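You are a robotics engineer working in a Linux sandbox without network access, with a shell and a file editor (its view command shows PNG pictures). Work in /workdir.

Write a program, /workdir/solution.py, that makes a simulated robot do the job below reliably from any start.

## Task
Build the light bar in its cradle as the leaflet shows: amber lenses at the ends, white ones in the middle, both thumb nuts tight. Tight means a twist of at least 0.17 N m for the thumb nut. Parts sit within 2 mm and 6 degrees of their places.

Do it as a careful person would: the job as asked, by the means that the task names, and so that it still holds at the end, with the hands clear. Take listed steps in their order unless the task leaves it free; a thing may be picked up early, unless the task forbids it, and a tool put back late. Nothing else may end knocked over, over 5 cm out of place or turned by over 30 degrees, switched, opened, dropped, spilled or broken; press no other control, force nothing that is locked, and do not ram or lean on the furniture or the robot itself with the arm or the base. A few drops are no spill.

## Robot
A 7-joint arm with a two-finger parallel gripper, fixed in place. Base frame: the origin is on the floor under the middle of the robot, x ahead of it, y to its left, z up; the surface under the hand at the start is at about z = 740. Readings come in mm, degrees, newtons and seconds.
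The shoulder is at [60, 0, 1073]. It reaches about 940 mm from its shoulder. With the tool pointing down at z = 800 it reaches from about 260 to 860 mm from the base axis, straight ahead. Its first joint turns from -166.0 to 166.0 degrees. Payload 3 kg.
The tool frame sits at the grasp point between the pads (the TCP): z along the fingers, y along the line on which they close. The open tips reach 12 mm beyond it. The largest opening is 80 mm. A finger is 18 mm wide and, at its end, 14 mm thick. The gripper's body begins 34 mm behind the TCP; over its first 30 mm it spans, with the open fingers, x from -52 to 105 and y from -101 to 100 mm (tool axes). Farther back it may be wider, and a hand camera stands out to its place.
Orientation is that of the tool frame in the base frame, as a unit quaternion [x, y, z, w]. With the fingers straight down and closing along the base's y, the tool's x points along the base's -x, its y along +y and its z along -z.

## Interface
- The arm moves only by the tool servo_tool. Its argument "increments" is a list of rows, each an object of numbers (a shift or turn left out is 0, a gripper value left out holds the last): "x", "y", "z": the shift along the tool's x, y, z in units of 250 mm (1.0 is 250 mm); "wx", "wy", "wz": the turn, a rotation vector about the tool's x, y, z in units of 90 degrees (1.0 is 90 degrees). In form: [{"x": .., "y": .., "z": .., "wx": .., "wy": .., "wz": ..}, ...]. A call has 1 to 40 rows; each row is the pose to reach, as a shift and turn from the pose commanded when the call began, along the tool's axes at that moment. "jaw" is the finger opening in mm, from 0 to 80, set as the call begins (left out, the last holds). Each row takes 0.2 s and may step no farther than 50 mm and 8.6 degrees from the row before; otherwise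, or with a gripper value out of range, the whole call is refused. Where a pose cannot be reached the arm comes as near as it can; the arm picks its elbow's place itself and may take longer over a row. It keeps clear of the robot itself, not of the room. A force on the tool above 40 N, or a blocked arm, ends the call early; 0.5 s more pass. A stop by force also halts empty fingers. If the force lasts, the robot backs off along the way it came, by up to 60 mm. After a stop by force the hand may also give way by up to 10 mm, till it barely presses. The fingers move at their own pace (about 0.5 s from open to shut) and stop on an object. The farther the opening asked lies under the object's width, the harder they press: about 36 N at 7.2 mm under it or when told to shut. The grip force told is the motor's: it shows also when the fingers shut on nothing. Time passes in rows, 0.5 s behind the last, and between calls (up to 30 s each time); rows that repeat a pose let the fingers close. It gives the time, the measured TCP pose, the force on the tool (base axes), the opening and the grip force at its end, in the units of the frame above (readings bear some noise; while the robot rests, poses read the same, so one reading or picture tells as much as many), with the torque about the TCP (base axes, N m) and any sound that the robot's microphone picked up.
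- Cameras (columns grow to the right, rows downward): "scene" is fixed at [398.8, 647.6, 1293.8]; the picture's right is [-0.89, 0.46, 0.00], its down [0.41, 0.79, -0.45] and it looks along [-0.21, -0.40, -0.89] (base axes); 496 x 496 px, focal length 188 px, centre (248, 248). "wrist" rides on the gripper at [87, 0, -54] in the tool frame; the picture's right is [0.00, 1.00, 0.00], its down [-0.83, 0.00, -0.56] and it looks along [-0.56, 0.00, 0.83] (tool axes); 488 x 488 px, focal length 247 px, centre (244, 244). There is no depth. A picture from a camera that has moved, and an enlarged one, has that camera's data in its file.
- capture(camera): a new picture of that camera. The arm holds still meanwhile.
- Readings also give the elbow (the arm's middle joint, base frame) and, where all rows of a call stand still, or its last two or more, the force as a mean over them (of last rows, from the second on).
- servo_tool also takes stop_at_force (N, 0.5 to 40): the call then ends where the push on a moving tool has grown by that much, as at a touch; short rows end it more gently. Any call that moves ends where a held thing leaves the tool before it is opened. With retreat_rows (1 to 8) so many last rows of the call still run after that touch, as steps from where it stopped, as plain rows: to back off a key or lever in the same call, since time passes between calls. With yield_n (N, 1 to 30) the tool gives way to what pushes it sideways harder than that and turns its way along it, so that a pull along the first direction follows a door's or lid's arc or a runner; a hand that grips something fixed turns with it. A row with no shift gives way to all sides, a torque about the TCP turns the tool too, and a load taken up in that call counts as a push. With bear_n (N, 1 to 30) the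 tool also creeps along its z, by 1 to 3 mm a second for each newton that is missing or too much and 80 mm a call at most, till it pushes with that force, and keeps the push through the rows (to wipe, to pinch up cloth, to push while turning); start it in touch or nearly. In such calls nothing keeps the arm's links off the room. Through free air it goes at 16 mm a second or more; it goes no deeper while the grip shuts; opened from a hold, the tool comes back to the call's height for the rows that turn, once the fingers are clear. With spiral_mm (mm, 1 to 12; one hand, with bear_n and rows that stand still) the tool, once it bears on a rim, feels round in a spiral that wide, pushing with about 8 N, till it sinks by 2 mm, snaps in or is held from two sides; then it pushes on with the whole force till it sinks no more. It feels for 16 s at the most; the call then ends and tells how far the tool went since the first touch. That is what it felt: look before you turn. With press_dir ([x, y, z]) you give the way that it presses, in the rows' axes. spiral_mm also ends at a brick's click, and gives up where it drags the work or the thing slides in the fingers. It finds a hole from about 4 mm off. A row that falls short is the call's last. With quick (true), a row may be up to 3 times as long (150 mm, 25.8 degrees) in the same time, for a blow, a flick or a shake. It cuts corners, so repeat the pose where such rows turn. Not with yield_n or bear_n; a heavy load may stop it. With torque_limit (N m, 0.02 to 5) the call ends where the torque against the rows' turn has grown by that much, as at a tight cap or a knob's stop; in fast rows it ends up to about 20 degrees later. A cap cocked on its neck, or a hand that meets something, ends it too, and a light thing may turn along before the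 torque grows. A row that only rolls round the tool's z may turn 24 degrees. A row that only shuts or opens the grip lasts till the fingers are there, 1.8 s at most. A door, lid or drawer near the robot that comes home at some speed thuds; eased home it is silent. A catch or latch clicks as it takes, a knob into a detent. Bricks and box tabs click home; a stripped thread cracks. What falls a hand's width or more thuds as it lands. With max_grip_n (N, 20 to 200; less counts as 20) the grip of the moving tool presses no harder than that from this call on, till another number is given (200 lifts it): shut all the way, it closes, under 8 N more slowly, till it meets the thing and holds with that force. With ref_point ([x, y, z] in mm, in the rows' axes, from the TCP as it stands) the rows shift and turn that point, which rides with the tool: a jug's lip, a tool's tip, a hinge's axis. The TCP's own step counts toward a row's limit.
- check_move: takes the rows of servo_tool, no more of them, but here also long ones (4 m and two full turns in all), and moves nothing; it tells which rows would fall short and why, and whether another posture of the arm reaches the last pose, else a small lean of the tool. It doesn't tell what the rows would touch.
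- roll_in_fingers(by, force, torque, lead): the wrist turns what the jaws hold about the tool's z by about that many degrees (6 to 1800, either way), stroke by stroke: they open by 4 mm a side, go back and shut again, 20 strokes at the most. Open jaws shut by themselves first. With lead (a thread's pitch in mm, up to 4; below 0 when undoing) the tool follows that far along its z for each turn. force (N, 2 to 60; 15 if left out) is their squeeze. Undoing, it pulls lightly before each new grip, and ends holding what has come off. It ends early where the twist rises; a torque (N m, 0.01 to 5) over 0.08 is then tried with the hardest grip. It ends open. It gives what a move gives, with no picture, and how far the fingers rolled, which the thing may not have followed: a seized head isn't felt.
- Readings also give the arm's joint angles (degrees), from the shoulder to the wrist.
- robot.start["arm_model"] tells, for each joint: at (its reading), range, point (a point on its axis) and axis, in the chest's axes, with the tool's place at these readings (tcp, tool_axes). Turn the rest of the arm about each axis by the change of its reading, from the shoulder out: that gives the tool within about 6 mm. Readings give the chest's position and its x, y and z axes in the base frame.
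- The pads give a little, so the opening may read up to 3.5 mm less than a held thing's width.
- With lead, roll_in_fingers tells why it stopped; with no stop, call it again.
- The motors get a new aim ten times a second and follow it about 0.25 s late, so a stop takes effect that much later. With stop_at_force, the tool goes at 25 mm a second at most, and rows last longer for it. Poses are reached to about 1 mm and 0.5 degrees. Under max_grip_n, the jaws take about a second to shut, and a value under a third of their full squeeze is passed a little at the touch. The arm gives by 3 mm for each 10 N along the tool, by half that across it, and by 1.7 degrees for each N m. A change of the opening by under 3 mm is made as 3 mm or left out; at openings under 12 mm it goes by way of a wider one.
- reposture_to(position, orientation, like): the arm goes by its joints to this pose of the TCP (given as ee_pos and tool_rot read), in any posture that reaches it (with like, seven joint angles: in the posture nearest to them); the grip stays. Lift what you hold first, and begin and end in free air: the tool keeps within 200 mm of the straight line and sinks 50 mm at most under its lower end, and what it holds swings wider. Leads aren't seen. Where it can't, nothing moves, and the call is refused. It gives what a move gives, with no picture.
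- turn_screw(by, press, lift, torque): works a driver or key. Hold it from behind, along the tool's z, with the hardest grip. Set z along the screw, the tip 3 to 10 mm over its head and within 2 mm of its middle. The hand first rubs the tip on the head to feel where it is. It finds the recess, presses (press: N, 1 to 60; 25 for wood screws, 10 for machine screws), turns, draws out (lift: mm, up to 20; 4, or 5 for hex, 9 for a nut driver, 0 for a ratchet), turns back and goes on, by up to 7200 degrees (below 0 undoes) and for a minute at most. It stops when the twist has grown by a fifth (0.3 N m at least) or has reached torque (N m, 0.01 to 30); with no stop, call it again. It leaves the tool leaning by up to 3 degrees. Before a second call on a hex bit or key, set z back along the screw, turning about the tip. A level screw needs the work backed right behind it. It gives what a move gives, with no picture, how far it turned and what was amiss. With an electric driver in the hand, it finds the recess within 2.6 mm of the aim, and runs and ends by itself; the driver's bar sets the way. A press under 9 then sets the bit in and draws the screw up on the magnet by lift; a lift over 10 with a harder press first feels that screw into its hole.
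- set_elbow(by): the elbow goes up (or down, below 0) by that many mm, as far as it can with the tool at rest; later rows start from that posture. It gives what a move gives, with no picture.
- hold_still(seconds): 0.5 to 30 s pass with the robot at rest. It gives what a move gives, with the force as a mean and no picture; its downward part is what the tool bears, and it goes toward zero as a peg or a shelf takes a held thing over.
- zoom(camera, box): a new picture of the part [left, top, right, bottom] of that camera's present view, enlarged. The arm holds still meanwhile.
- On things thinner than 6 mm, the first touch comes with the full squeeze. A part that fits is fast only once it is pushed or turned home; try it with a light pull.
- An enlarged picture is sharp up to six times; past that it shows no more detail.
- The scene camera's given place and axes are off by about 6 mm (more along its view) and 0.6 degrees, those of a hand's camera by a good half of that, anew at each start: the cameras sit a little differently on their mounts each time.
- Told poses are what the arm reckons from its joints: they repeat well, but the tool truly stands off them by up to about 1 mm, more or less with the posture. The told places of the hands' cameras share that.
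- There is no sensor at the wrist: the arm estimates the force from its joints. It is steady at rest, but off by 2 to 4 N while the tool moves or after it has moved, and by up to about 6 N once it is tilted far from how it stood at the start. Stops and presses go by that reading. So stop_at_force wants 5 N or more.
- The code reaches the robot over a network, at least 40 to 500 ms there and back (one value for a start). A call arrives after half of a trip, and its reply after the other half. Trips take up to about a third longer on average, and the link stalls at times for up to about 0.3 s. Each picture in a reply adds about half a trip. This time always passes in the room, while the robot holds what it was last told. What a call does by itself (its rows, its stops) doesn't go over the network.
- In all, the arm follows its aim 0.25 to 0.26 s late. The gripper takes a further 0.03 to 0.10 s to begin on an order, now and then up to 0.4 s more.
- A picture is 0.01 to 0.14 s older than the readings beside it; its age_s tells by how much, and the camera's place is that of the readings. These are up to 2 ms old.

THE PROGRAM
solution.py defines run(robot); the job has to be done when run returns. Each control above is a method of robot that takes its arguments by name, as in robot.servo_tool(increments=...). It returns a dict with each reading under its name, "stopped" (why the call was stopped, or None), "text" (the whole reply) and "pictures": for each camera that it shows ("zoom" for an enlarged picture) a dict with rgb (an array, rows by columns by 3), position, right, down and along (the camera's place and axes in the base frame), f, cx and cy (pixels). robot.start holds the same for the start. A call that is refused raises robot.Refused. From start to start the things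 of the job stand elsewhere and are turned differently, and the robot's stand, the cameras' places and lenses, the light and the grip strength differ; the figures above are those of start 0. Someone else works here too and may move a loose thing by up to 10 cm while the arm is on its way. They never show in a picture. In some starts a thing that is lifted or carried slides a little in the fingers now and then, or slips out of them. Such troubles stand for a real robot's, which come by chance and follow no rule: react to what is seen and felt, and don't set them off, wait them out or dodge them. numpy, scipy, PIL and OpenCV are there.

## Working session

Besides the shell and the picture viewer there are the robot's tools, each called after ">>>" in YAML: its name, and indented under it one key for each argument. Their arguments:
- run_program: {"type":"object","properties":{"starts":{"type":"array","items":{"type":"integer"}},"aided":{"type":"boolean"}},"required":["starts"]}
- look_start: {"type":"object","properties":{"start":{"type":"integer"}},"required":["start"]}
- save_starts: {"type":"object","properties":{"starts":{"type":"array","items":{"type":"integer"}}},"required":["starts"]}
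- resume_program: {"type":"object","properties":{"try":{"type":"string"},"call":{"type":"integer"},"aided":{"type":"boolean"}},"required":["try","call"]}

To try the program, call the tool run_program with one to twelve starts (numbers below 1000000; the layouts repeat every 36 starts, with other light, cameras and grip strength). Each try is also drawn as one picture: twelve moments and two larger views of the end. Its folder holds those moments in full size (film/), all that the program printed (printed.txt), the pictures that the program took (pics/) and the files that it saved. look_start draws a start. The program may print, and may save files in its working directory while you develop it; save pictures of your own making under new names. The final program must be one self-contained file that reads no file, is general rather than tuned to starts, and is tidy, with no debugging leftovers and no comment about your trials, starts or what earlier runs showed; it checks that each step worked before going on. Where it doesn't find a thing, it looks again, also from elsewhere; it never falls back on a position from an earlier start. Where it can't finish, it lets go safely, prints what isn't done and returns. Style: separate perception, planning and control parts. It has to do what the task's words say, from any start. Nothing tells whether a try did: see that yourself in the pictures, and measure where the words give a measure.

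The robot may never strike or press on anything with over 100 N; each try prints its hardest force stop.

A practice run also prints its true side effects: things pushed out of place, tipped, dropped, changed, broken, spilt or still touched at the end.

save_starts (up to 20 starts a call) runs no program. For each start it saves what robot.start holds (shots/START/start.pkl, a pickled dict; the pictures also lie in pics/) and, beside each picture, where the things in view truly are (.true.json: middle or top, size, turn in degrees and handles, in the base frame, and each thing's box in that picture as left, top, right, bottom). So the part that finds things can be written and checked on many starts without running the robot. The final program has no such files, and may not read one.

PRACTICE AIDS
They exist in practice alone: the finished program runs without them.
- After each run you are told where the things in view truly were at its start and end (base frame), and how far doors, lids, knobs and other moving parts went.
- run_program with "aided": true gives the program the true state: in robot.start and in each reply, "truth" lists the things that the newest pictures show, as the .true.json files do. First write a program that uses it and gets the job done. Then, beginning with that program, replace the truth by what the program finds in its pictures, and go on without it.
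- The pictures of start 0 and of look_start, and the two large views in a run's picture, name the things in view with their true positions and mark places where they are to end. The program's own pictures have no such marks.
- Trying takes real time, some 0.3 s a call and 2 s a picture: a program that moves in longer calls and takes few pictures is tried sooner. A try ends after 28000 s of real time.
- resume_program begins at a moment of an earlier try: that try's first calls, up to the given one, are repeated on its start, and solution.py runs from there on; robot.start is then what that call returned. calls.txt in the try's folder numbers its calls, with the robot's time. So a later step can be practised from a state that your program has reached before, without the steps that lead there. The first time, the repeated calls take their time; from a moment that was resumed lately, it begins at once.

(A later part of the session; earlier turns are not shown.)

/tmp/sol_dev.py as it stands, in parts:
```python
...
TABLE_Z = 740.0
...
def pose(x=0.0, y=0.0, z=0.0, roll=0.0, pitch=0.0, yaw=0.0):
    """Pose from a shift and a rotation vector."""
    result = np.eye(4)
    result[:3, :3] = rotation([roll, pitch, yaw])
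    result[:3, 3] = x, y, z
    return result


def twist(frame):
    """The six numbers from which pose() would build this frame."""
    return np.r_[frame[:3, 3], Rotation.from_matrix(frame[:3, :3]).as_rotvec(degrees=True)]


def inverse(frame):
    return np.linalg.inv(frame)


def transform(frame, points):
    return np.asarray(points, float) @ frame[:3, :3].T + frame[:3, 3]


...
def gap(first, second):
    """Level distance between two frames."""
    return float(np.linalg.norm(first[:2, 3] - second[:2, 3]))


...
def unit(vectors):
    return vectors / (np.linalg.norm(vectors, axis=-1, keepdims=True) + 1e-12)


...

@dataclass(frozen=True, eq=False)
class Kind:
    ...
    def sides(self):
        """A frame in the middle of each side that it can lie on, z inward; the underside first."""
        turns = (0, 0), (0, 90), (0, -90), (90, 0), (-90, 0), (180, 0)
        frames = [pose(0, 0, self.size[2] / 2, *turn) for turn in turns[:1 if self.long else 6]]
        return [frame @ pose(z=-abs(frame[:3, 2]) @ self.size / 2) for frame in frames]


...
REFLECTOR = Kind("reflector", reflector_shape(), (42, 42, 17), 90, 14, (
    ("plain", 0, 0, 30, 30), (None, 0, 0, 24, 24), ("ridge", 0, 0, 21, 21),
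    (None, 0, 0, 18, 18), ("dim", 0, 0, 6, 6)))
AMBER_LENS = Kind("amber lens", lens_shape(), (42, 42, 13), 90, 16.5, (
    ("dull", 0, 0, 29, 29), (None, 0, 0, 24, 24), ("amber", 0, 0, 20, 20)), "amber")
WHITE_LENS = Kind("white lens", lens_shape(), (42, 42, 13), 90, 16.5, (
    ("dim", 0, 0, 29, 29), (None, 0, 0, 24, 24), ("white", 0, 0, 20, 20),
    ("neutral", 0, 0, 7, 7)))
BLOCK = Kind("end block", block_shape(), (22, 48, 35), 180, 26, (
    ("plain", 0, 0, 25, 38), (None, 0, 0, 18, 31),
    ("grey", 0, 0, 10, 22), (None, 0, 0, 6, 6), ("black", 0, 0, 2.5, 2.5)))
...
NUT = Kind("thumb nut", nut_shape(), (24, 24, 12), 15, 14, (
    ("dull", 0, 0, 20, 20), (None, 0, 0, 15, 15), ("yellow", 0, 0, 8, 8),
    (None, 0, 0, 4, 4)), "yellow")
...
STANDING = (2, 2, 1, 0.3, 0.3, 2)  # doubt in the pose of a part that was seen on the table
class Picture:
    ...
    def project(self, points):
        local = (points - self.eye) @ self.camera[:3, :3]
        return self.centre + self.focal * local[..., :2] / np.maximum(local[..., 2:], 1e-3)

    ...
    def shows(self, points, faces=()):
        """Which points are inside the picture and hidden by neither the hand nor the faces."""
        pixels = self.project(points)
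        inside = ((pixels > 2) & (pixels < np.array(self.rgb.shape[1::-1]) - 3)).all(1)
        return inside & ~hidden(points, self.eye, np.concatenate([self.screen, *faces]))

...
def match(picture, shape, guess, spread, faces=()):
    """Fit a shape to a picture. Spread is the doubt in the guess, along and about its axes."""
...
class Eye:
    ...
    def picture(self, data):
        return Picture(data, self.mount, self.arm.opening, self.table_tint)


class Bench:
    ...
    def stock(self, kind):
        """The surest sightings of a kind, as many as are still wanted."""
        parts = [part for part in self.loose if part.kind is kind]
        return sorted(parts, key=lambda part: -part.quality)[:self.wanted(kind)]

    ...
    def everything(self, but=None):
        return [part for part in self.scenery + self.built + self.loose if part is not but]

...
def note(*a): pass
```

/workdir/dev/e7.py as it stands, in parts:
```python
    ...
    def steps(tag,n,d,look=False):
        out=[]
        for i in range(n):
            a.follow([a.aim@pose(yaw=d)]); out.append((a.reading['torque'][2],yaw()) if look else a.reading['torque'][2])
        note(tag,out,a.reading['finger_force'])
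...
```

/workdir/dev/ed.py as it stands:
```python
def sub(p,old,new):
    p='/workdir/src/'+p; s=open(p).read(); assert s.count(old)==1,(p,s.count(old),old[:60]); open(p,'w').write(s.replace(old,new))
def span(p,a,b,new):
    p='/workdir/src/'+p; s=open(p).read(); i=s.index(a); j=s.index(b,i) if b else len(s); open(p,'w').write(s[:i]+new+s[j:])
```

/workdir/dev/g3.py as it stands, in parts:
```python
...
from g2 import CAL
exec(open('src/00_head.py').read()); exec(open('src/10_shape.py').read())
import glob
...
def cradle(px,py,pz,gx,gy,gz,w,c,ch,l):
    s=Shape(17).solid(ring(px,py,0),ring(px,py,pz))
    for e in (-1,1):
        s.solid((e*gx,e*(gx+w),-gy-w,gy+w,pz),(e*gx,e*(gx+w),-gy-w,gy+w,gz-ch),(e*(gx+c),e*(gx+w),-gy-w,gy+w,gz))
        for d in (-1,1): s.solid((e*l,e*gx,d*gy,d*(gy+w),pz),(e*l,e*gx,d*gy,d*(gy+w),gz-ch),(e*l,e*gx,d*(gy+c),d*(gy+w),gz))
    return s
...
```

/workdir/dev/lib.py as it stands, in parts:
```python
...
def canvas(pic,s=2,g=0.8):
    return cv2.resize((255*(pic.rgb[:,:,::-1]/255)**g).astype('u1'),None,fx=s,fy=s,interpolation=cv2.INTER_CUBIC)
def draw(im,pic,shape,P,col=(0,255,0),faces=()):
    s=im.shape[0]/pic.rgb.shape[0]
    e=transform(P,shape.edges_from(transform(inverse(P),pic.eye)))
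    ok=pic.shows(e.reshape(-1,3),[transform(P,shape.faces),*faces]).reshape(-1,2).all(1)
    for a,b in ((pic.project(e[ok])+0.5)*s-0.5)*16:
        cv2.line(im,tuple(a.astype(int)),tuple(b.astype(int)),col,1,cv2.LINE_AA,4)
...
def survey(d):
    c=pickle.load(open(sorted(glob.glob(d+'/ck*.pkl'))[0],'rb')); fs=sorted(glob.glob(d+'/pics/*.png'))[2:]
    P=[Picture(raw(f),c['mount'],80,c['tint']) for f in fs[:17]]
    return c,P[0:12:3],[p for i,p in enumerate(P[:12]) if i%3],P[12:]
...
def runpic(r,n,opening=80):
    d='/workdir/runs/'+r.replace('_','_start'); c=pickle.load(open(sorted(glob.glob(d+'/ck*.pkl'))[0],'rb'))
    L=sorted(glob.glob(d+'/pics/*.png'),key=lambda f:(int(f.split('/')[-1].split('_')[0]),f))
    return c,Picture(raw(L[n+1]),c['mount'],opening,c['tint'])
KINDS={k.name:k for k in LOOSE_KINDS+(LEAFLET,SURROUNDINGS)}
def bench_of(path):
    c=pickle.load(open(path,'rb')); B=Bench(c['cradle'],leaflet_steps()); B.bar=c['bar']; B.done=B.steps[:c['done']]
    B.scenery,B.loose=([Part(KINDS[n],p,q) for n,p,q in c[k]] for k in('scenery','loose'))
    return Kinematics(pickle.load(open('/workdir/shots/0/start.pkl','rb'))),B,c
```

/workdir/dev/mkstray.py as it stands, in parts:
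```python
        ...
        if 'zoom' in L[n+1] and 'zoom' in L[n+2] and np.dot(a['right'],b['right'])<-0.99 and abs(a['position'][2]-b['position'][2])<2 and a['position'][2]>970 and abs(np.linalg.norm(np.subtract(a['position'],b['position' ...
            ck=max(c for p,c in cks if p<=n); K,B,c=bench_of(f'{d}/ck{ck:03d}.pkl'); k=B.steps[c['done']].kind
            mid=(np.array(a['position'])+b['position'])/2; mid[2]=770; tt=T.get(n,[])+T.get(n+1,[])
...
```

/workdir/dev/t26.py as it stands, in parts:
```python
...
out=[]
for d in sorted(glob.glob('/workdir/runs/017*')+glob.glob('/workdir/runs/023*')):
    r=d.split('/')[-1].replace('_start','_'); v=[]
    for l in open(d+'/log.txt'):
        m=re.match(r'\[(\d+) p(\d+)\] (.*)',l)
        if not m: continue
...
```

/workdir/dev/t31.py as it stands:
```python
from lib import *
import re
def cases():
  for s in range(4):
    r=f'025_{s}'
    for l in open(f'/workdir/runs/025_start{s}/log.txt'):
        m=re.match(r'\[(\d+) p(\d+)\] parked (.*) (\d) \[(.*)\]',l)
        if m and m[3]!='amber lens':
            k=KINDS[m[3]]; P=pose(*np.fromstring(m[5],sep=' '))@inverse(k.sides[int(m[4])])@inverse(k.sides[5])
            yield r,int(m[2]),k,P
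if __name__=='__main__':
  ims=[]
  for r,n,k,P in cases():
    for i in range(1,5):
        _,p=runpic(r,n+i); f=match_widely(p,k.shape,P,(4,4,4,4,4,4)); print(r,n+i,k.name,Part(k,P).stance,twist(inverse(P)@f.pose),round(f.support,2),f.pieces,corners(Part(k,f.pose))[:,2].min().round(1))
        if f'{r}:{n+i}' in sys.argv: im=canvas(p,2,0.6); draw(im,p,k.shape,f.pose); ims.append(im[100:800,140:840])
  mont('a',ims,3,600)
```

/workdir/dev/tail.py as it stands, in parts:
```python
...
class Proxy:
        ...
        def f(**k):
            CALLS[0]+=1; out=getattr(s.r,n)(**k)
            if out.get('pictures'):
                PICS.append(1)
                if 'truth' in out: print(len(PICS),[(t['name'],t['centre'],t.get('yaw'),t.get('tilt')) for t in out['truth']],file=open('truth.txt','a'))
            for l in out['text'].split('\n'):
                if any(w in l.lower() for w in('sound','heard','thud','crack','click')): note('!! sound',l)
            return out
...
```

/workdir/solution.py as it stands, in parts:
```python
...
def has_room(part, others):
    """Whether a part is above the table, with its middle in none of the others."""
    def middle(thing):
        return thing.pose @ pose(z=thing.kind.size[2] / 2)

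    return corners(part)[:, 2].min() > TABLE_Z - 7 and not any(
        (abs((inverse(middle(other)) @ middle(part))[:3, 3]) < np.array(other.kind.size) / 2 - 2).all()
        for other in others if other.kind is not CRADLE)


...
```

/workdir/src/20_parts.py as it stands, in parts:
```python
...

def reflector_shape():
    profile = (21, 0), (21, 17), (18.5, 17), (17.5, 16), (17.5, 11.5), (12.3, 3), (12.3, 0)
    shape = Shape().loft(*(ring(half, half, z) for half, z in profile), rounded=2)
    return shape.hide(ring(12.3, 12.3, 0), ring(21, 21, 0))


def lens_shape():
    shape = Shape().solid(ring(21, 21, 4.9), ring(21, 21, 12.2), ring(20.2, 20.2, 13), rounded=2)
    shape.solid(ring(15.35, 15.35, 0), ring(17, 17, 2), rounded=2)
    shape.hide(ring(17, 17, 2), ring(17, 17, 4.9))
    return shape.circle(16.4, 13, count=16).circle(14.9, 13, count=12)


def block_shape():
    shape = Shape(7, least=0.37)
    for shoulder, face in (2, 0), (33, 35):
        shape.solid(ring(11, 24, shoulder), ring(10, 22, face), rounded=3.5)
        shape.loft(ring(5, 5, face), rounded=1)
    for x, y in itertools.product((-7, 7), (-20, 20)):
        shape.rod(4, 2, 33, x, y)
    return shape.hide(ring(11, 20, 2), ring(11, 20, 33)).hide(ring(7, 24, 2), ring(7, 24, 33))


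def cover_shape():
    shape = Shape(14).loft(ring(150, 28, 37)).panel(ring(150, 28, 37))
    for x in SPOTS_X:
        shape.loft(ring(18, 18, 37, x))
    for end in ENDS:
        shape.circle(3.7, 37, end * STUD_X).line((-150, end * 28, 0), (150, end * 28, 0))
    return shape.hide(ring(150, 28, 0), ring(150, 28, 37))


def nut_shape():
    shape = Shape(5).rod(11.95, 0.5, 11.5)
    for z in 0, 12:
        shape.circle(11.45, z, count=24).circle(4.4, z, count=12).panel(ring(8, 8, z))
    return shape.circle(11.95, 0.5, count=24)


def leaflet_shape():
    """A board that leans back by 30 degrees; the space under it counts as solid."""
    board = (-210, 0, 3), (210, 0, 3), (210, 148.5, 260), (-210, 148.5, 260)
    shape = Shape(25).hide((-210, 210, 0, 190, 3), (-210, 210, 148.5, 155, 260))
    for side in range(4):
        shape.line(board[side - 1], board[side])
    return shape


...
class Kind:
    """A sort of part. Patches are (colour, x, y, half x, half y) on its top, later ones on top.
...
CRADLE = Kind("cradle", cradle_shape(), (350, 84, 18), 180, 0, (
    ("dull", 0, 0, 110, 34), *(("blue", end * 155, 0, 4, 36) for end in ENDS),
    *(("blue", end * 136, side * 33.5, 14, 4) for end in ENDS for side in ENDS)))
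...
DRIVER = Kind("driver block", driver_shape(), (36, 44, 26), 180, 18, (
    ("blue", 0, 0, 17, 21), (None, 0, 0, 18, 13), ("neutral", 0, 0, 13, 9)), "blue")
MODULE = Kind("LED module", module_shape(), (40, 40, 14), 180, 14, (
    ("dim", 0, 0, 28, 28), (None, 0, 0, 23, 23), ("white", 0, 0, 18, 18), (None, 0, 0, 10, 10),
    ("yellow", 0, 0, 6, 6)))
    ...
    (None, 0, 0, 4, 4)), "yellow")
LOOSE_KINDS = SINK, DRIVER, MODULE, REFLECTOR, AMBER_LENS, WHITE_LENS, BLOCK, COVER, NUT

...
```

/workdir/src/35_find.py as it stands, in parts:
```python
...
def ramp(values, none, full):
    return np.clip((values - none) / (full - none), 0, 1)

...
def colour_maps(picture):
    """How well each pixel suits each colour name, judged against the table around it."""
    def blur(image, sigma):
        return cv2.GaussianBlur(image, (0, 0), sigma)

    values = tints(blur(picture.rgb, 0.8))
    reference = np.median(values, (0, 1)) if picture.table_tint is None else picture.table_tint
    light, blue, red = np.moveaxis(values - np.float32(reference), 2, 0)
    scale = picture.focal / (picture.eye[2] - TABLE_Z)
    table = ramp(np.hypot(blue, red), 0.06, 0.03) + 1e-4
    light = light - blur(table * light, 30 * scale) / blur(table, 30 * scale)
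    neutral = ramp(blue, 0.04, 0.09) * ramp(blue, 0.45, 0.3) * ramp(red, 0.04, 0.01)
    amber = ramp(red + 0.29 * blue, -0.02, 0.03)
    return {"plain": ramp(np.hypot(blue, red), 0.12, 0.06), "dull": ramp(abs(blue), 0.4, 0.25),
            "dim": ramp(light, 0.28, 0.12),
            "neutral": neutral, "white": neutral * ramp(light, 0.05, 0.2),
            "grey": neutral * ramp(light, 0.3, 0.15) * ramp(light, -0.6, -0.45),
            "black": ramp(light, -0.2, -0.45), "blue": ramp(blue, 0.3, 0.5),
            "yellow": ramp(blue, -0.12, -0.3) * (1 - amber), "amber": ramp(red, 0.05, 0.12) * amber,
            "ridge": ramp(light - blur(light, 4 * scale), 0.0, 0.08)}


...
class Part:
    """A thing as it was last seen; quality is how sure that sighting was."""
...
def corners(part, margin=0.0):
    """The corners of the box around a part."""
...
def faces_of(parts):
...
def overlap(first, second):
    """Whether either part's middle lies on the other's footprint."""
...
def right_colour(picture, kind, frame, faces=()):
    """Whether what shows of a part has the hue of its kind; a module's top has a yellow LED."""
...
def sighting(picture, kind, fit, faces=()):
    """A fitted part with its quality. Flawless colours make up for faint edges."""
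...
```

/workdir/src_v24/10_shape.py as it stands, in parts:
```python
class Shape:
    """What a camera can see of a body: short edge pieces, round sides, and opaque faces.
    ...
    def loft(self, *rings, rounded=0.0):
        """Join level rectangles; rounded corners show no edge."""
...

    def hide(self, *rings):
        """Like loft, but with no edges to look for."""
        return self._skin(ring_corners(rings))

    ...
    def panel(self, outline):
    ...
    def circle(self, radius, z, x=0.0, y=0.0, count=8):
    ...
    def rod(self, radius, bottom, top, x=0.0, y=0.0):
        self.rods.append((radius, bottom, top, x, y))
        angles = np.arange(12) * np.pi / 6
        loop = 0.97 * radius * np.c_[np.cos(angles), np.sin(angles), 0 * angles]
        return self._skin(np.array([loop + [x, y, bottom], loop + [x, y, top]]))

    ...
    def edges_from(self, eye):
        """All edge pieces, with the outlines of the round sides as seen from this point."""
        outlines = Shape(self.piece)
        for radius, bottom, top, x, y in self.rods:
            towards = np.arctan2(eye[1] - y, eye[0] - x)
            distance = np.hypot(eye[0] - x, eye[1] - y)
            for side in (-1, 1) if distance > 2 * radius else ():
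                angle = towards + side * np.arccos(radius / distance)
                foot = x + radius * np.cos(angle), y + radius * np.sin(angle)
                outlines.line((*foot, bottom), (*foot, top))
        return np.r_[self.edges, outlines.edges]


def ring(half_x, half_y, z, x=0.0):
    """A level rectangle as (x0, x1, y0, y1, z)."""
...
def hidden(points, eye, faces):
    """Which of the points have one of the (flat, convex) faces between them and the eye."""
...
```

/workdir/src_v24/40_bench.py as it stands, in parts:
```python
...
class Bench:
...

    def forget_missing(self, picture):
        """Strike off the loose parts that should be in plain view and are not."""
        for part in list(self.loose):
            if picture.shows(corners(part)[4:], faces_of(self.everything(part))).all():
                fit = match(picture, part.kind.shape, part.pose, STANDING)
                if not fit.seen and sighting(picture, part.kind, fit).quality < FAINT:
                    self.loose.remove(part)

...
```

View /workdir/view/a.png

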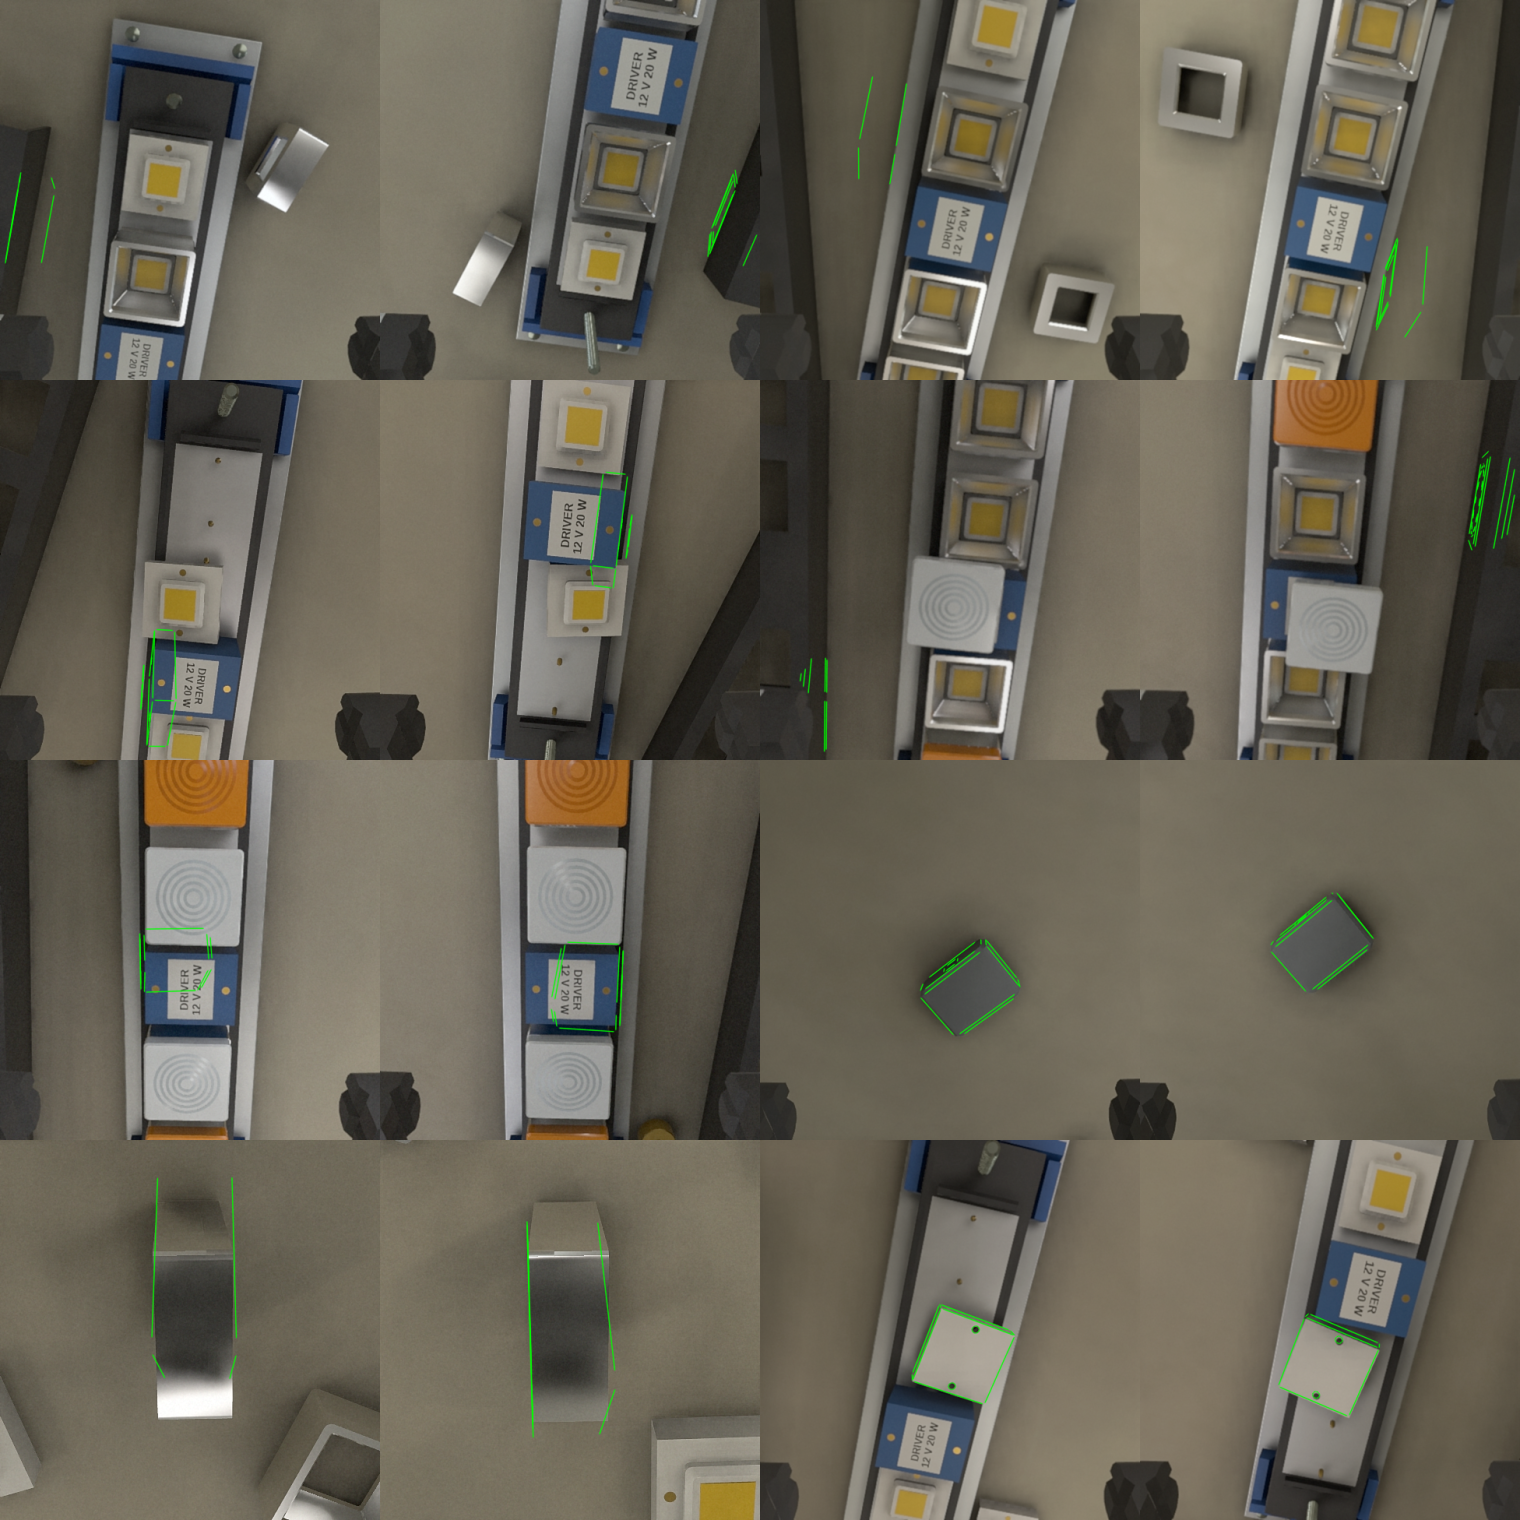

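```bash
cd /workdir/dev && cat > ../src/36_stray.py <<'E'


def directions(ends):
    """The nearest of twelve directions for each line in a picture."""
    across, down = (ends[:, 1] - ends[:, 0]).T
    return np.rint(np.arctan2(down, across) * 12 / np.pi).astype(int) % 12


def edge_maps(picture, shrink, known):
    """For each direction: where the shrunk picture has such an edge, and no known part has."""
    small = cv2.resize(picture.rgb, None, fx=1 / shrink, fy=1 / shrink, interpolation=cv2.INTER_AREA)
    across, down = (cv2.Sobel(np.log(small + 12), -1, *order) / 8 for order in ((1, 0), (0, 1)))
    strength = np.linalg.norm(np.hypot(across, down), axis=2) + 1e-6
    maps = np.float32([np.linalg.norm(down * np.cos(angle) - across * np.sin(angle), axis=2)
                       for angle in np.arange(12) * np.pi / 12])
    maps = (maps / strength) ** 16 * ramp(strength, 0.02, 0.06)
    for part in known:
        edges = transform(part.pose, part.kind.shape.edges)
        ends = picture.project(edges[picture.shows(edges.mean(1), faces_of(known))]) / shrink
        for line, direction in zip(np.rint(ends).astype(int).tolist(), directions(ends)):
            cv2.line(maps[direction], *line, 0, 3)
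    maps = ndimage.gaussian_filter(ndimage.maximum_filter(maps, (1, 2, 2)), (0, 1, 1))
    return maps - 0.7 * ndimage.gaussian_filter(maps, (0, 8, 8))


def stray_turns(kind):
    """All ways in which a fallen part may be turned; a long one is taken to stay fairly level."""
    if kind.long:
        return [pose(yaw=yaw) @ pose(roll=roll, pitch=pitch) for yaw, roll, pitch in
                itertools.product(range(0, 180, 4), range(-45, 46, 15), (-12, 0, 12))]
    return [pose(yaw=yaw) @ pose(pitch=tilt) @ pose(yaw=spin) for tilt in range(0, 181, 15)
            for yaw in np.linspace(0, 360, int(30 * np.sin(np.radians(tilt))) + 1, endpoint=False)
            for spin in range(0, kind.symmetry, 15)]


class NewEdges:
    """The edges in a picture of a place that no known part accounts for."""

    def __init__(self, picture, kind, middle, known):
        self.picture, self.kind, self.ray = picture, kind, middle - picture.eye
        cell = 3.0 if kind.long else 1.2
        self.shrink = cell * picture.focal / np.linalg.norm(self.ray)
        self.pad = int(2.5 * (kind.radius + 20) / cell)
        maps = edge_maps(picture, self.shrink, known)
        self.shifted = np.lib.stride_tricks.sliding_window_view(
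            np.pad(maps, [(0, 0)] + [(self.pad, self.pad)] * 2), maps.shape[1:], (1, 2))

    def scores(self, frame):
        """How well the part lies on them, both along and across, with its origin at each pixel."""
        eye = transform(inverse(frame), self.picture.eye)
        edges = self.kind.shape.edges_from(eye)
        edges = transform(frame, edges[~hidden(edges.mean(1), eye, self.kind.shape.faces)])
        ends = (self.picture.project(edges) - self.picture.project(frame[:3, 3])) / self.shrink
        columns, rows = np.clip(np.rint(ends.mean(1)).astype(int) + self.pad, 0, 2 * self.pad).T
        ways = directions(ends)
        spins = np.exp(ways * 1j * np.pi / 6)
        along = (spins * spins.sum().conjugate()).real > 0
        first, second = (self.shifted[ways[group], rows[group], columns[group]].sum(0)
                         / np.float32(group.sum() + 2) for group in (along, ~along))
        return 0.25 * (first + second) + 0.5 * np.minimum(first, second)

    def score(self, frame):
        scores = self.scores(frame)
        pixel = (self.picture.project(frame[:3, 3]) + 0.5) / self.shrink
        column, row = np.clip(pixel.astype(int), 1, len(scores) - 1)
        return scores[row - 1:row + 2, column - 1:column + 2].max()

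    def likely_poses(self):
        options = []
        for z, turn in itertools.product((15, 42, 68), stray_turns(self.kind)):
            eye = self.picture.eye
            centre = eye + self.ray * (TABLE_Z + z - eye[2]) / self.ray[2]
            frame = pose(*centre) @ turn @ pose(z=-self.kind.size[2] / 2)
            scores = self.scores(frame)
            row, column = np.unravel_index(scores.argmax(), scores.shape)
            towards = self.picture.ray((np.array([column, row]) + 0.5) * self.shrink - 0.5)
            swing = np.degrees(np.cross(unit(frame[:3, 3] - eye), towards))
            options.append((scores[row, column], pose(*eye, *swing) @ pose(*-eye) @ frame))
        return [frame for _, frame in sorted(options, key=lambda option: -option[0])[:60]]


def has_room(part, others):
    """Whether a part is above the table, with its middle in none of the others."""
    def middle(thing):
        return thing.pose @ pose(z=thing.kind.size[2] / 2)

    return corners(part)[:, 2].min() > TABLE_Z - 7 and not any(
        (abs((inverse(middle(other)) @ middle(part))[:3, 3]) < np.array(other.kind.size) / 2 - 2).all()
        for other in others if other.kind is not CRADLE)


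def find_stray(pictures, kind, middle, known):
    """A part that fell near a place, however it lies, from pictures all round; None if unseen."""
    views, options = [NewEdges(picture, kind, middle, known) for picture in pictures], []
    for view, second in zip(views, pictures[1:] + pictures[:1]):
        spread = (8, 5, 10, 8, 5, 2) if kind.long else (5, 5, 5, 7, 7, 7)
        fits = [match(view.picture, kind.shape, guess, spread) for guess in view.likely_poses()]
        for fit in sorted(fits, key=lambda fit: -fit.evidence * view.score(fit.pose))[:8]:
            ray = unit(fit.pose[:3, 3] - view.picture.eye)
            frame = max((match(second, kind.shape, pose(*ray * depth) @ fit.pose, (2, 2, 2, 4, 4, 3))
                         for depth in range(-18, 19, 6)), key=lambda found: found.evidence).pose
            checks = [match(picture, kind.shape, frame, (1, 1, 1, 2, 2, 1.5)) for picture in pictures]
            support = np.mean([check.support for check in checks])
            novelty = np.mean([other.score(check.pose) for other, check in zip(views, checks)])
            if (support > kind.shape.least + 0.08 and novelty > 0.2
                    and has_room(Part(kind, frame), known)
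                    and all(right_colour(picture, kind, frame) for picture in pictures)):
                options.append((novelty * sum(check.evidence for check in checks), frame))
                note('stray', twist(frame), np.array([novelty] + [found.support for found in checks]))  #DEV
    return Part(kind, max(options, key=lambda option: option[0])[1], 1.0) if options else None
E
cat > /tmp/e.py <<'E'
from ed import *
sub('20_parts.py','''    return shape.hide(ring(12.3, 12.3, 0), ring(21, 21, 0))''','''    return shape.posts(21, 0, 17).hide(ring(12.3, 12.3, 0), ring(21, 21, 0))''')
sub('20_parts.py','''    shape.hide(ring(17, 17, 2)''','''    shape.posts(21, 4.9, 12.2).hide(ring(17, 17, 2)''')
sub('10_shape.py','''    def hide(self''','''    def posts(self, half, bottom, top):
        """The upright edges of a square box."""
        for x, y in itertools.product((-half, half), repeat=2):
            self.line((x, y, bottom), (x, y, top))
        return self

    def hide(self''')
E
PYTHONPATH=. python3 /tmp/e.py; OMP_NUM_THREADS=1 timeout 578 python3 t33.py
```

```text
0 022_34 81 amber len true z20 t130 11s ok [-0.65 -0.35 -0.53] lean 130 [array([0.39, 0.79, 0.8 ])]
1 022_34 168 amber len true - 12s ok none
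2 022_34 170 amber len true - 11s ok none
3 022_34 172 amber len true z20 t130 12s ok [-0.68 -0.21 -0.33] lean 130 [array([0.38, 0.77, 0.75])]
4 023_14 98 end block true - 25s ok none
5 023_14 169 end block true - 24s ok none
6 023_14 171 end block true - 24s ok none
7 023_14 346 end block true - 24s ok none
8 023_18 33 LED modul true z21 t34 15s ok [-0.63  0.03  0.74] lean 34 [array([0.39, 0.92, 0.94])]
9 023_18 54 LED modul true z7 t0 14s BAD [-32.35  19.32   4.07] lean 167 [array([0.51, 0.88, 0.92])]
10 023_18 68 LED modul true z7 t0 14s BAD [79.97 39.86 33.36] lean 13 [array([0.43, 0.86, 0.9 ])]
11 023_18 84 LED modul true z38 t173 14s ok [-0.33  0.71  0.85] lean 172 [array([0.44, 0.84, 0.87])]
12 023_19 59 LED modul true z8 t175 14s ok [-0.49 -1.76 -3.04] lean 175 [array([0.54, 0.87, 0.9 ])]
13 023_19 123 LED modul true z8 t175 14s ok [-0.14  0.22  1.03] lean 176 [array([0.48, 0.99, 0.97])]
14 023_19 137 LED modul true z39 t171 13s ok [-0.49 -0.16 -0.91] lean 175 [array([0.48, 0.89, 0.93])]
15 023_19 159 LED modul true z39 t165 13s ok [-0.03 -0.14  0.97] lean 165 [array([0.41, 0.91, 0.92])]
16 023_23 98 window co true z84 t0 12s ok [ 0.42 -0.79  0.44] lean 1 [array([0.46, 0.89, 0.86])]
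17 023_23 114 thumb nut true z74 t0 5s ok [ 0.16 -0.99  2.62] lean 178 [array([0.49, 0.7 , 0.67])]
18 023_23 130 thumb nut true - 5s ok none
19 023_24 79 reflector true z21 t90 11s ok [-1.35  0.98  2.88] lean 84 [array([0.45, 0.53, 0.71])]
20 023_24 106 white len true z10 t15 10s BAD [ 37.57 -46.89  54.14] lean 0 [array([0.51, 0.75, 0.76])]
21 023_26 127 reflector true z8 t180 10s BAD [-3.42  0.62 -2.57] lean 174 [array([0.48, 0.48, 0.62])]
22 023_26 129 reflector true - 11s ok none
23 023_26 131 reflector true - 10s ok none
24 023_28 97 window co true z66 t23 14s ok [ 0.01  0.5  -0.07] lean 23 [array([0.52, 0.89, 0.86])]
25 023_29 95 window co true z65 t21 10s ok [-0.61 -0.51 -0.95] lean 20 [array([0.5 , 0.86, 0.82])]
26 023_31 40 LED modul true z42 t15 13s ok [-0.54 -1.08  0.55] lean 15 [array([0.41, 0.86, 0.84])]
27 023_31 56 LED modul true z41 t10 14s ok [-0.67 -0.52  1.52] lean 10 [array([0.36, 0.85, 0.82])]
28 023_31 113 white len true z62 t0 10s ok [ 0.04 -0.32  0.69] lean 1 [array([0.48, 0.76, 0.72])]
29 023_31 126 white len true z63 t0 13s ok [-1.22 -0.17  0.28] lean 1 [array([0.41, 0.81, 0.7 ])]
30 023_31 144 amber len true z15 t152 10s ok [-0.34 -0.03  1.07] lean 152 [array([0.53, 0.73, 0.86])]
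31 023_32 69 reflector true z8 t0 10s ok [ 0.63 -0.22  1.32] lean 2 [array([0.48, 0.57, 0.57])]
32 023_32 90 white len true z62 t0 10s ok [0.57 0.49 0.63] lean 1 [array([0.38, 0.63, 0.63])]
33 023_33 26 heat sink true z54 t0 33s BAD [  0.19   0.85 -23.12] lean 0 [array([0.29, 0.88, 0.9 ])]
34 023_33 148 amber len true z15 t38 10s ok [ 1.06  0.92 -1.25] lean 37 [array([0.51, 0.75, 0.73])]
35 023_33 167 end block true - 23s BAD [ 221.04 -526.75  750.96] lean 82 [array([0.39, 0.39, 0.56])]
36 023_33 202 end block true - 24s ok none
37 023_33 266 end block true - 24s ok none
38 024_55 127 end block true z11 t90 23s ok [0.06 1.26 0.84] lean 90 [array([0.46, 0.5 , 0.58])]
39 025_0 21 end block true z24 t90 19s ok [-0.12 -0.64  0.94] lean 90 [array([0.54, 0.61, 0.62])]
40 025_0 27 end block true z18 t180 18s ok [0.1  0.59 0.48] lean 180 [array([0.59, 0.66, 0.75])]
41 025_0 40 thumb nut true z12 t90 5s ok [-1.18  0.18  0.43] lean 90 [array([0.39, 0.71, 0.65])]
42 025_1 21 white len true z21 t90 7s ok [0.11 1.18 0.24] lean 90 [array([0.35, 0.63, 0.78])]
43 025_1 27 white len true z6 t180 7s ok [0.38 0.24 0.74] lean 180 [array([0.54, 0.72, 0.7 ])]
44 025_1 34 driver bl true z22 t90 9s ok [ 0.08 -0.16  0.18] lean 90 [array([0.64, 0.75, 0.79])]
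45 025_1 40 driver bl true z13 t180 9s ok [0.18 0.51 0.11] lean 180 [array([0.58, 0.94, 0.91])]
46 025_2 21 LED modul true z20 t90 9s ok [-0.14 -0.97  0.74] lean 90 [array([0.47, 0.68, 0.66])]
47 025_2 27 LED modul true z7 t180 8s ok [-0.21  0.22  0.62] lean 180 [array([0.57, 0.9 , 0.89])]
48 025_2 34 reflector true z21 t90 7s ok [-0.39 -1.    1.37] lean 90 [array([0.48, 0.8 , 0.86])]
49 025_3 34 end block true z24 t90 17s ok [-0.16  0.1   1.05] lean 90 [array([0.54, 0.7 , 0.67])]
50 025_3 40 end block true z18 t180 17s ok [-0.16 -0.1   0.43] lean 0 [array([0.54, 0.81, 0.67])]
```

```bash
cd /workdir/dev && cat > t35.py <<'E'
from lib import *
from t31 import cases
import re,collections
old={}; exec(''.join(open(f).read() for f in sorted(glob.glob('/workdir/src_v24/[012]*.py'))).replace('@dataclass(frozen=True, eq=False)','__name__="lib"\n@dataclass(frozen=True, eq=False)'),old)
OK={k.name:k for k in old['LOOSE_KINDS']}
D=collections.defaultdict(list)
for d in sorted(glob.glob('/workdir/runs/017*')+glob.glob('/workdir/runs/024*')):
    r=d.split('/')[-1].replace('_start','_'); first=False
    for l in open(d+'/log.txt'):
        m=re.match(r'\[(\d+) p(\d+)\] (.*)',l)
        if not m: continue
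        if m[3].startswith('== '): ck=int(m[1]); first=True
        if m[3].startswith('look ') and first and float(m[3].split()[-2])>0.37:
            first=False; K,B,c=bench_of(f'{d}/ck{ck:03d}.pkl'); k=B.steps[c['done']].kind
            if k not in (REFLECTOR,AMBER_LENS,WHITE_LENS,BLOCK,NUT) or not B.stock(k): continue
            _,p=runpic(r,int(m[2])); part=min(B.stock(k),key=lambda q:np.linalg.norm(p.project(q.pose[:3,3])-244)); F=faces_of(B.everything(part))
            a=match(p,OK[k.name].shape,part.pose,STANDING,F); b=match(p,k.shape,part.pose,STANDING,F); f=match(p,k.shape,b.pose@k.sides[5],STANDING,F)
            D[k.name].append((a.support,b.support,f.support,np.linalg.norm(a.pose[:3,3]-b.pose[:3,3])))
for k,v in D.items():
    v=np.array(v); print(k,len(v),'old',np.sort(v[:,0])[:4],v[:,0].mean().round(2),'new',np.sort(v[:,1])[:4],v[:,1].mean().round(2),'flip-new',np.sort(v[:,2]-v[:,1])[-4:],'shift',np.sort(v[:,3])[-3:])
for n in 27,28,29,30:
    r,_,k,P=[c for c in cases() if c[0]=='025_1' and c[1]==26][0]; p=runpic(r,n)[1]; b=match(p,k.shape,P@k.sides[5],STANDING); f=match(p,k.shape,b.pose@k.sides[5],STANDING); print(b.support,f.support,sighting(p,k,b).quality)
for n in 127,128:
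    k=REFLECTOR; p=runpic('023_26',n)[1]; b=match(p,k.shape,pose(231,372,740,yaw=136),STANDING); f=match(p,k.shape,b.pose@k.sides[5],STANDING); print(b.support,f.support,sighting(p,k,b).quality); im=canvas(p,4); draw(im,p,k.shape,f.pose); u=(p.project(f.pose[:3,3])*4).astype(int); cv2.imwrite(f'/workdir/view/a.png',im[u[1]-300:u[1]+300,u[0]-300:u[0]+300])
E
python3 t35.py
```

```text
reflector 96 old [0.19 0.68 0.73 0.74] 0.81 new [0.21 0.63 0.68 0.7 ] 0.76 flip-new [-0.11 -0.1  -0.09  0.07] shift [0.04 0.07 1.2 ]
amber lens 48 old [0.69 0.69 0.7  0.71] 0.8 new [0.67 0.67 0.68 0.68] 0.77 flip-new [-0.24 -0.23 -0.2  -0.19] shift [0.01 0.01 0.03]
white lens 48 old [0.16 0.7  0.71 0.73] 0.8 new [0.11 0.68 0.69 0.71] 0.78 flip-new [-0.25 -0.25 -0.24  0.01] shift [0.02 0.02 1.25]
end block 45 old [0.56 0.58 0.58 0.64] 0.71 new [0.52 0.54 0.57 0.57] 0.68 flip-new [0.02 0.02 0.02 0.04] shift [0.62 0.63 0.64]
thumb nut 43 old [0.7  0.71 0.71 0.73] 0.79 new [0.63 0.64 0.64 0.64] 0.7 flip-new [0.09 0.09 0.09 0.09] shift [0.39 0.41 0.43]
0.35174365932546076 0.6994638350490289 0.5484839509499866
0.3664031942828425 0.6981026821298676 0.5645174473732804
0.3975901885238787 0.7077842686714634 0.5967287749783142
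0.40892500273481674 0.8196010706922371 0.5427403625222229
0.3043189221339042 0.42544749127083653 0.2492115325369225
0.29938615148355685 0.7291492003747791 0.37173909613388134
```

View /workdir/view/a.png

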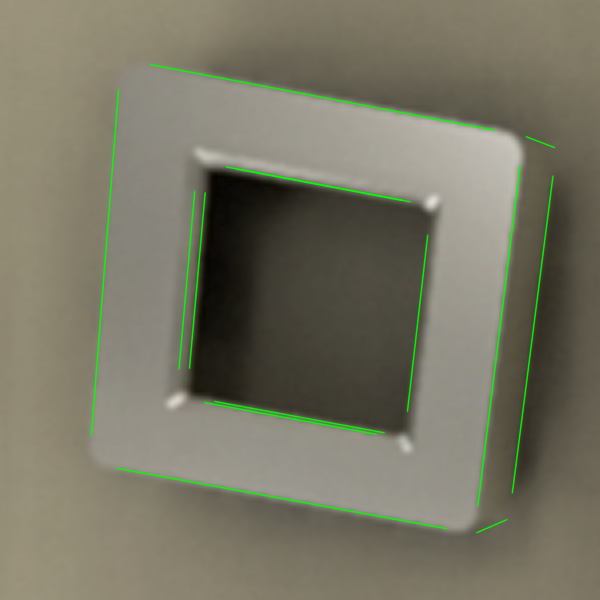

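```bash
cd /workdir/dev && cat > /tmp/e.py <<'E'
from ed import *
span('10_shape.py','    def posts(','    def hide(self','''    def round_corners(self, radius, half_x, half_y, bottom, top):
        """The upright edges of a box, which show only in its outline."""
        self.rods += [(radius, bottom, top, x * (half_x - radius), y * (half_y - radius), True)
                      for x, y in itertools.product((-1, 1), repeat=2)]
        return self

''')
sub('10_shape.py','(radius, bottom, top, x, y))','(radius, bottom, top, x, y, False))')
span('10_shape.py','        outlines = Shape(self.piece)','        return np.r_[self.edges, outlines','''        outlines = Shape(self.piece)
        for radius, bottom, top, x, y, corner in self.rods:
            towards = np.arctan2(eye[1] - y, eye[0] - x)
            distance = np.hypot(eye[0] - x, eye[1] - y)
            for side in (-1, 1) if distance > 2 * radius else ():
                angle = towards + side * np.arccos(radius / distance)
                out_x, out_y = radius * np.cos(angle), radius * np.sin(angle)
                if not corner or min(out_x * x, out_y * y) >= 0:
                    ends = np.array([(x + out_x, y + out_y, z) for z in (bottom, top)])
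                    # A corner's outline is drawn towards the eye, out of its sharp-edged box.
                    outlines.line(*ends + corner * (eye - ends) * radius / distance)
''')
span('20_parts.py','def reflector_shape','def lens_shape','''def reflector_shape():
    profile = (21, 0), (21, 17), (18.5, 17), (17.5, 16), (17.5, 11.5), (12.3, 3), (12.3, 1.5), (13.8, 0)
    shape = Shape().loft(*(ring(half, half, z) for half, z in profile), rounded=2)
    return shape.round_corners(3, 21, 21, 0, 17).hide(ring(13.8, 13.8, 0), ring(21, 21, 0))


''')
sub('20_parts.py','shape.posts(21, 4.9, 12.2)','shape.round_corners(3, 21, 21, 4.9, 12.2)')
span('20_parts.py','    for x, y in itertools.product((-7, 7)','def cover_shape','''    return shape.round_corners(4, 11, 24, 2, 33).hide(ring(11, 24, 2), ring(11, 24, 33))


''')
span('20_parts.py','def nut_shape','def leaflet_shape','''def nut_shape():
    shape = Shape(5).rod(11.95, 0, 11.5).circle(11.95, 0.5, count=24).circle(11.45, 12, count=24)
    for z in 0, 12:
        shape.circle(4.4, z, count=12).panel(ring(8, 8, z))
    return shape


''')
sub('20_parts.py','''LOOSE_KINDS =''','''ODDMENT = Kind("unknown thing", Shape(), (30, 30, 8), 15, 0, (
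    ("plain", 0, 0, 46, 46), (None, 0, 0, 36, 36), ("odd", 0, 0, 7, 7)))
LOOSE_KINDS =''')
sub('35_find.py','''    return {"plain": ramp(np.hypot(blue, red), 0.12, 0.06), "dull": ramp(abs(blue), 0.4, 0.25),
            "dim": ramp(light, 0.28, 0.12),
''','''    plain = ramp(np.hypot(blue, red), 0.12, 0.06)
    return {"plain": plain, "odd": 1 - plain * ramp(abs(light), 0.35, 0.2),
            "dull": ramp(abs(blue), 0.4, 0.25), "dim": ramp(light, 0.28, 0.12),
''')
sub('36_stray.py','''    return Part(kind, max(options, key=lambda option: option[0])[1], 1.0) if options else None
''','''    if not options:
        return None
    _, frame = max(options, key=lambda option: option[0])
    # Blocks and nuts are alike at both ends; the top is the one that faces up, or away from the robot.
    reverse = kind in (BLOCK, NUT) and frame[:3, 2] @ middle < 0
    return Part(kind, frame @ kind.sides[-1] if reverse else frame, 1.0)
''')
sub('40_bench.py','''    def forget_missing(''','''    def unexplained(self, picture):
        """Spots on the table where something lies that is not known."""
        things = self.everything()
        spots = likely_poses(picture, ODDMENT, 260.0, faces_of(things))
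        return [spot for spot in spots if self.within_bounds(spot)
                and not any(overlap(Part(ODDMENT, spot), thing) for thing in self.built + self.loose)]

    def within_bounds(self, frame):
        x, y, _ = transform(inverse(self.cradle.pose), frame[:3, 3])
        return abs(x) < 540 and -200 < y < 330

    def forget_missing(''')
E
PYTHONPATH=. python3 /tmp/e.py; python3 t35.py; cat > t36.py <<'E'
from lib import *
for d in sorted(glob.glob('/workdir/runs/024*')):
    c,W,H,_=survey(d); K,B,c=bench_of(sorted(glob.glob(d+'/ck*'))[0])
    fp=[twist(inverse(B.cradle.pose)@s)[:2].round().tolist() for w in W for s in B.unexplained(w)]
    all_=B.loose; miss=[]
    for k in DRIVER,MODULE,REFLECTOR,WHITE_LENS,BLOCK,NUT:
        B.loose=[p for p in all_ if p.kind is not k]; S=[s for w in W for s in B.unexplained(w)]
        miss+=[k.name for p in all_ if p.kind is k and all(gap(p.pose,s)>30 for s in S)]
    print(d[-2:],fp,miss)
for r,n in ('024_54',75),('024_55',123):
    K,B,c=bench_of(sorted(glob.glob('/workdir/runs/'+r.replace('_','_start')+'/ck*'))[-1]); B.loose=[p for p in B.loose if p.kind is not BLOCK]; print([s[:2,3] for s in B.unexplained(runpic(r,n)[1])])
E
python3 t36.py
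```

```text
reflector 96 old [0.19 0.68 0.73 0.74] 0.81 new [0.2  0.68 0.73 0.73] 0.82 flip-new [-0.19 -0.19 -0.14  0.06] shift [0.21 0.22 1.19]
amber lens 48 old [0.69 0.69 0.7  0.71] 0.8 new [0.68 0.69 0.69 0.69] 0.79 flip-new [-0.22 -0.2  -0.2  -0.18] shift [0.13 0.13 0.14]
white lens 48 old [0.16 0.7  0.71 0.73] 0.8 new [0.16 0.69 0.7  0.72] 0.79 flip-new [-0.25 -0.25 -0.2  -0.03] shift [0.13 0.13 0.15]
end block 45 old [0.56 0.58 0.58 0.64] 0.71 new [0.54 0.56 0.58 0.59] 0.68 flip-new [0.02 0.02 0.02 0.02] shift [0.58 0.59 0.59]
thumb nut 43 old [0.7  0.71 0.71 0.73] 0.79 new [0.68 0.7  0.7  0.7 ] 0.77 flip-new [0.06 0.07 0.1  0.1 ] shift [0.05 0.05 0.07]
0.37706111613551235 0.7387339456028205 0.5737418793903152
0.3950006399647077 0.7292624242639896 0.5929982972558573
0.4180446724159531 0.7316914070753565 0.6144247904468422
0.422821426859869 0.8310808840676609 0.555517883142135
0.3262612156333178 0.5569138193445836 0.2664139099218073
0.32961822050297385 0.7196624066193358 0.39985986309351546
38 [] ['reflector']
40 [[-528.0, 143.0]] []
44 [[361.0, -49.0], [-528.0, 136.0]] ['reflector']
45 [] []
47 [] []
50 [] []
52 [] ['end block']
53 [] []
54 [] []
55 [[-527.0, 146.0]] ['LED module']
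57 [[-528.0, 143.0]] []
59 [[-93.0, 62.0]] []
[array([480.23, 284.71]), array([394.23, 104.71])]
[array([ 545.52, -282.17]), array([ 547.52, -282.17]), array([ 545.52, -280.17]), array([ 547.52, -280.17]), array([ 545.52, -278.17]), array([ 547.52, -278.17]), array([ 545.52, -276.17]), array([ 547.52, -276.17]), array([ 545.52, -274.17]), array([ 547.52, -274.17])]
```

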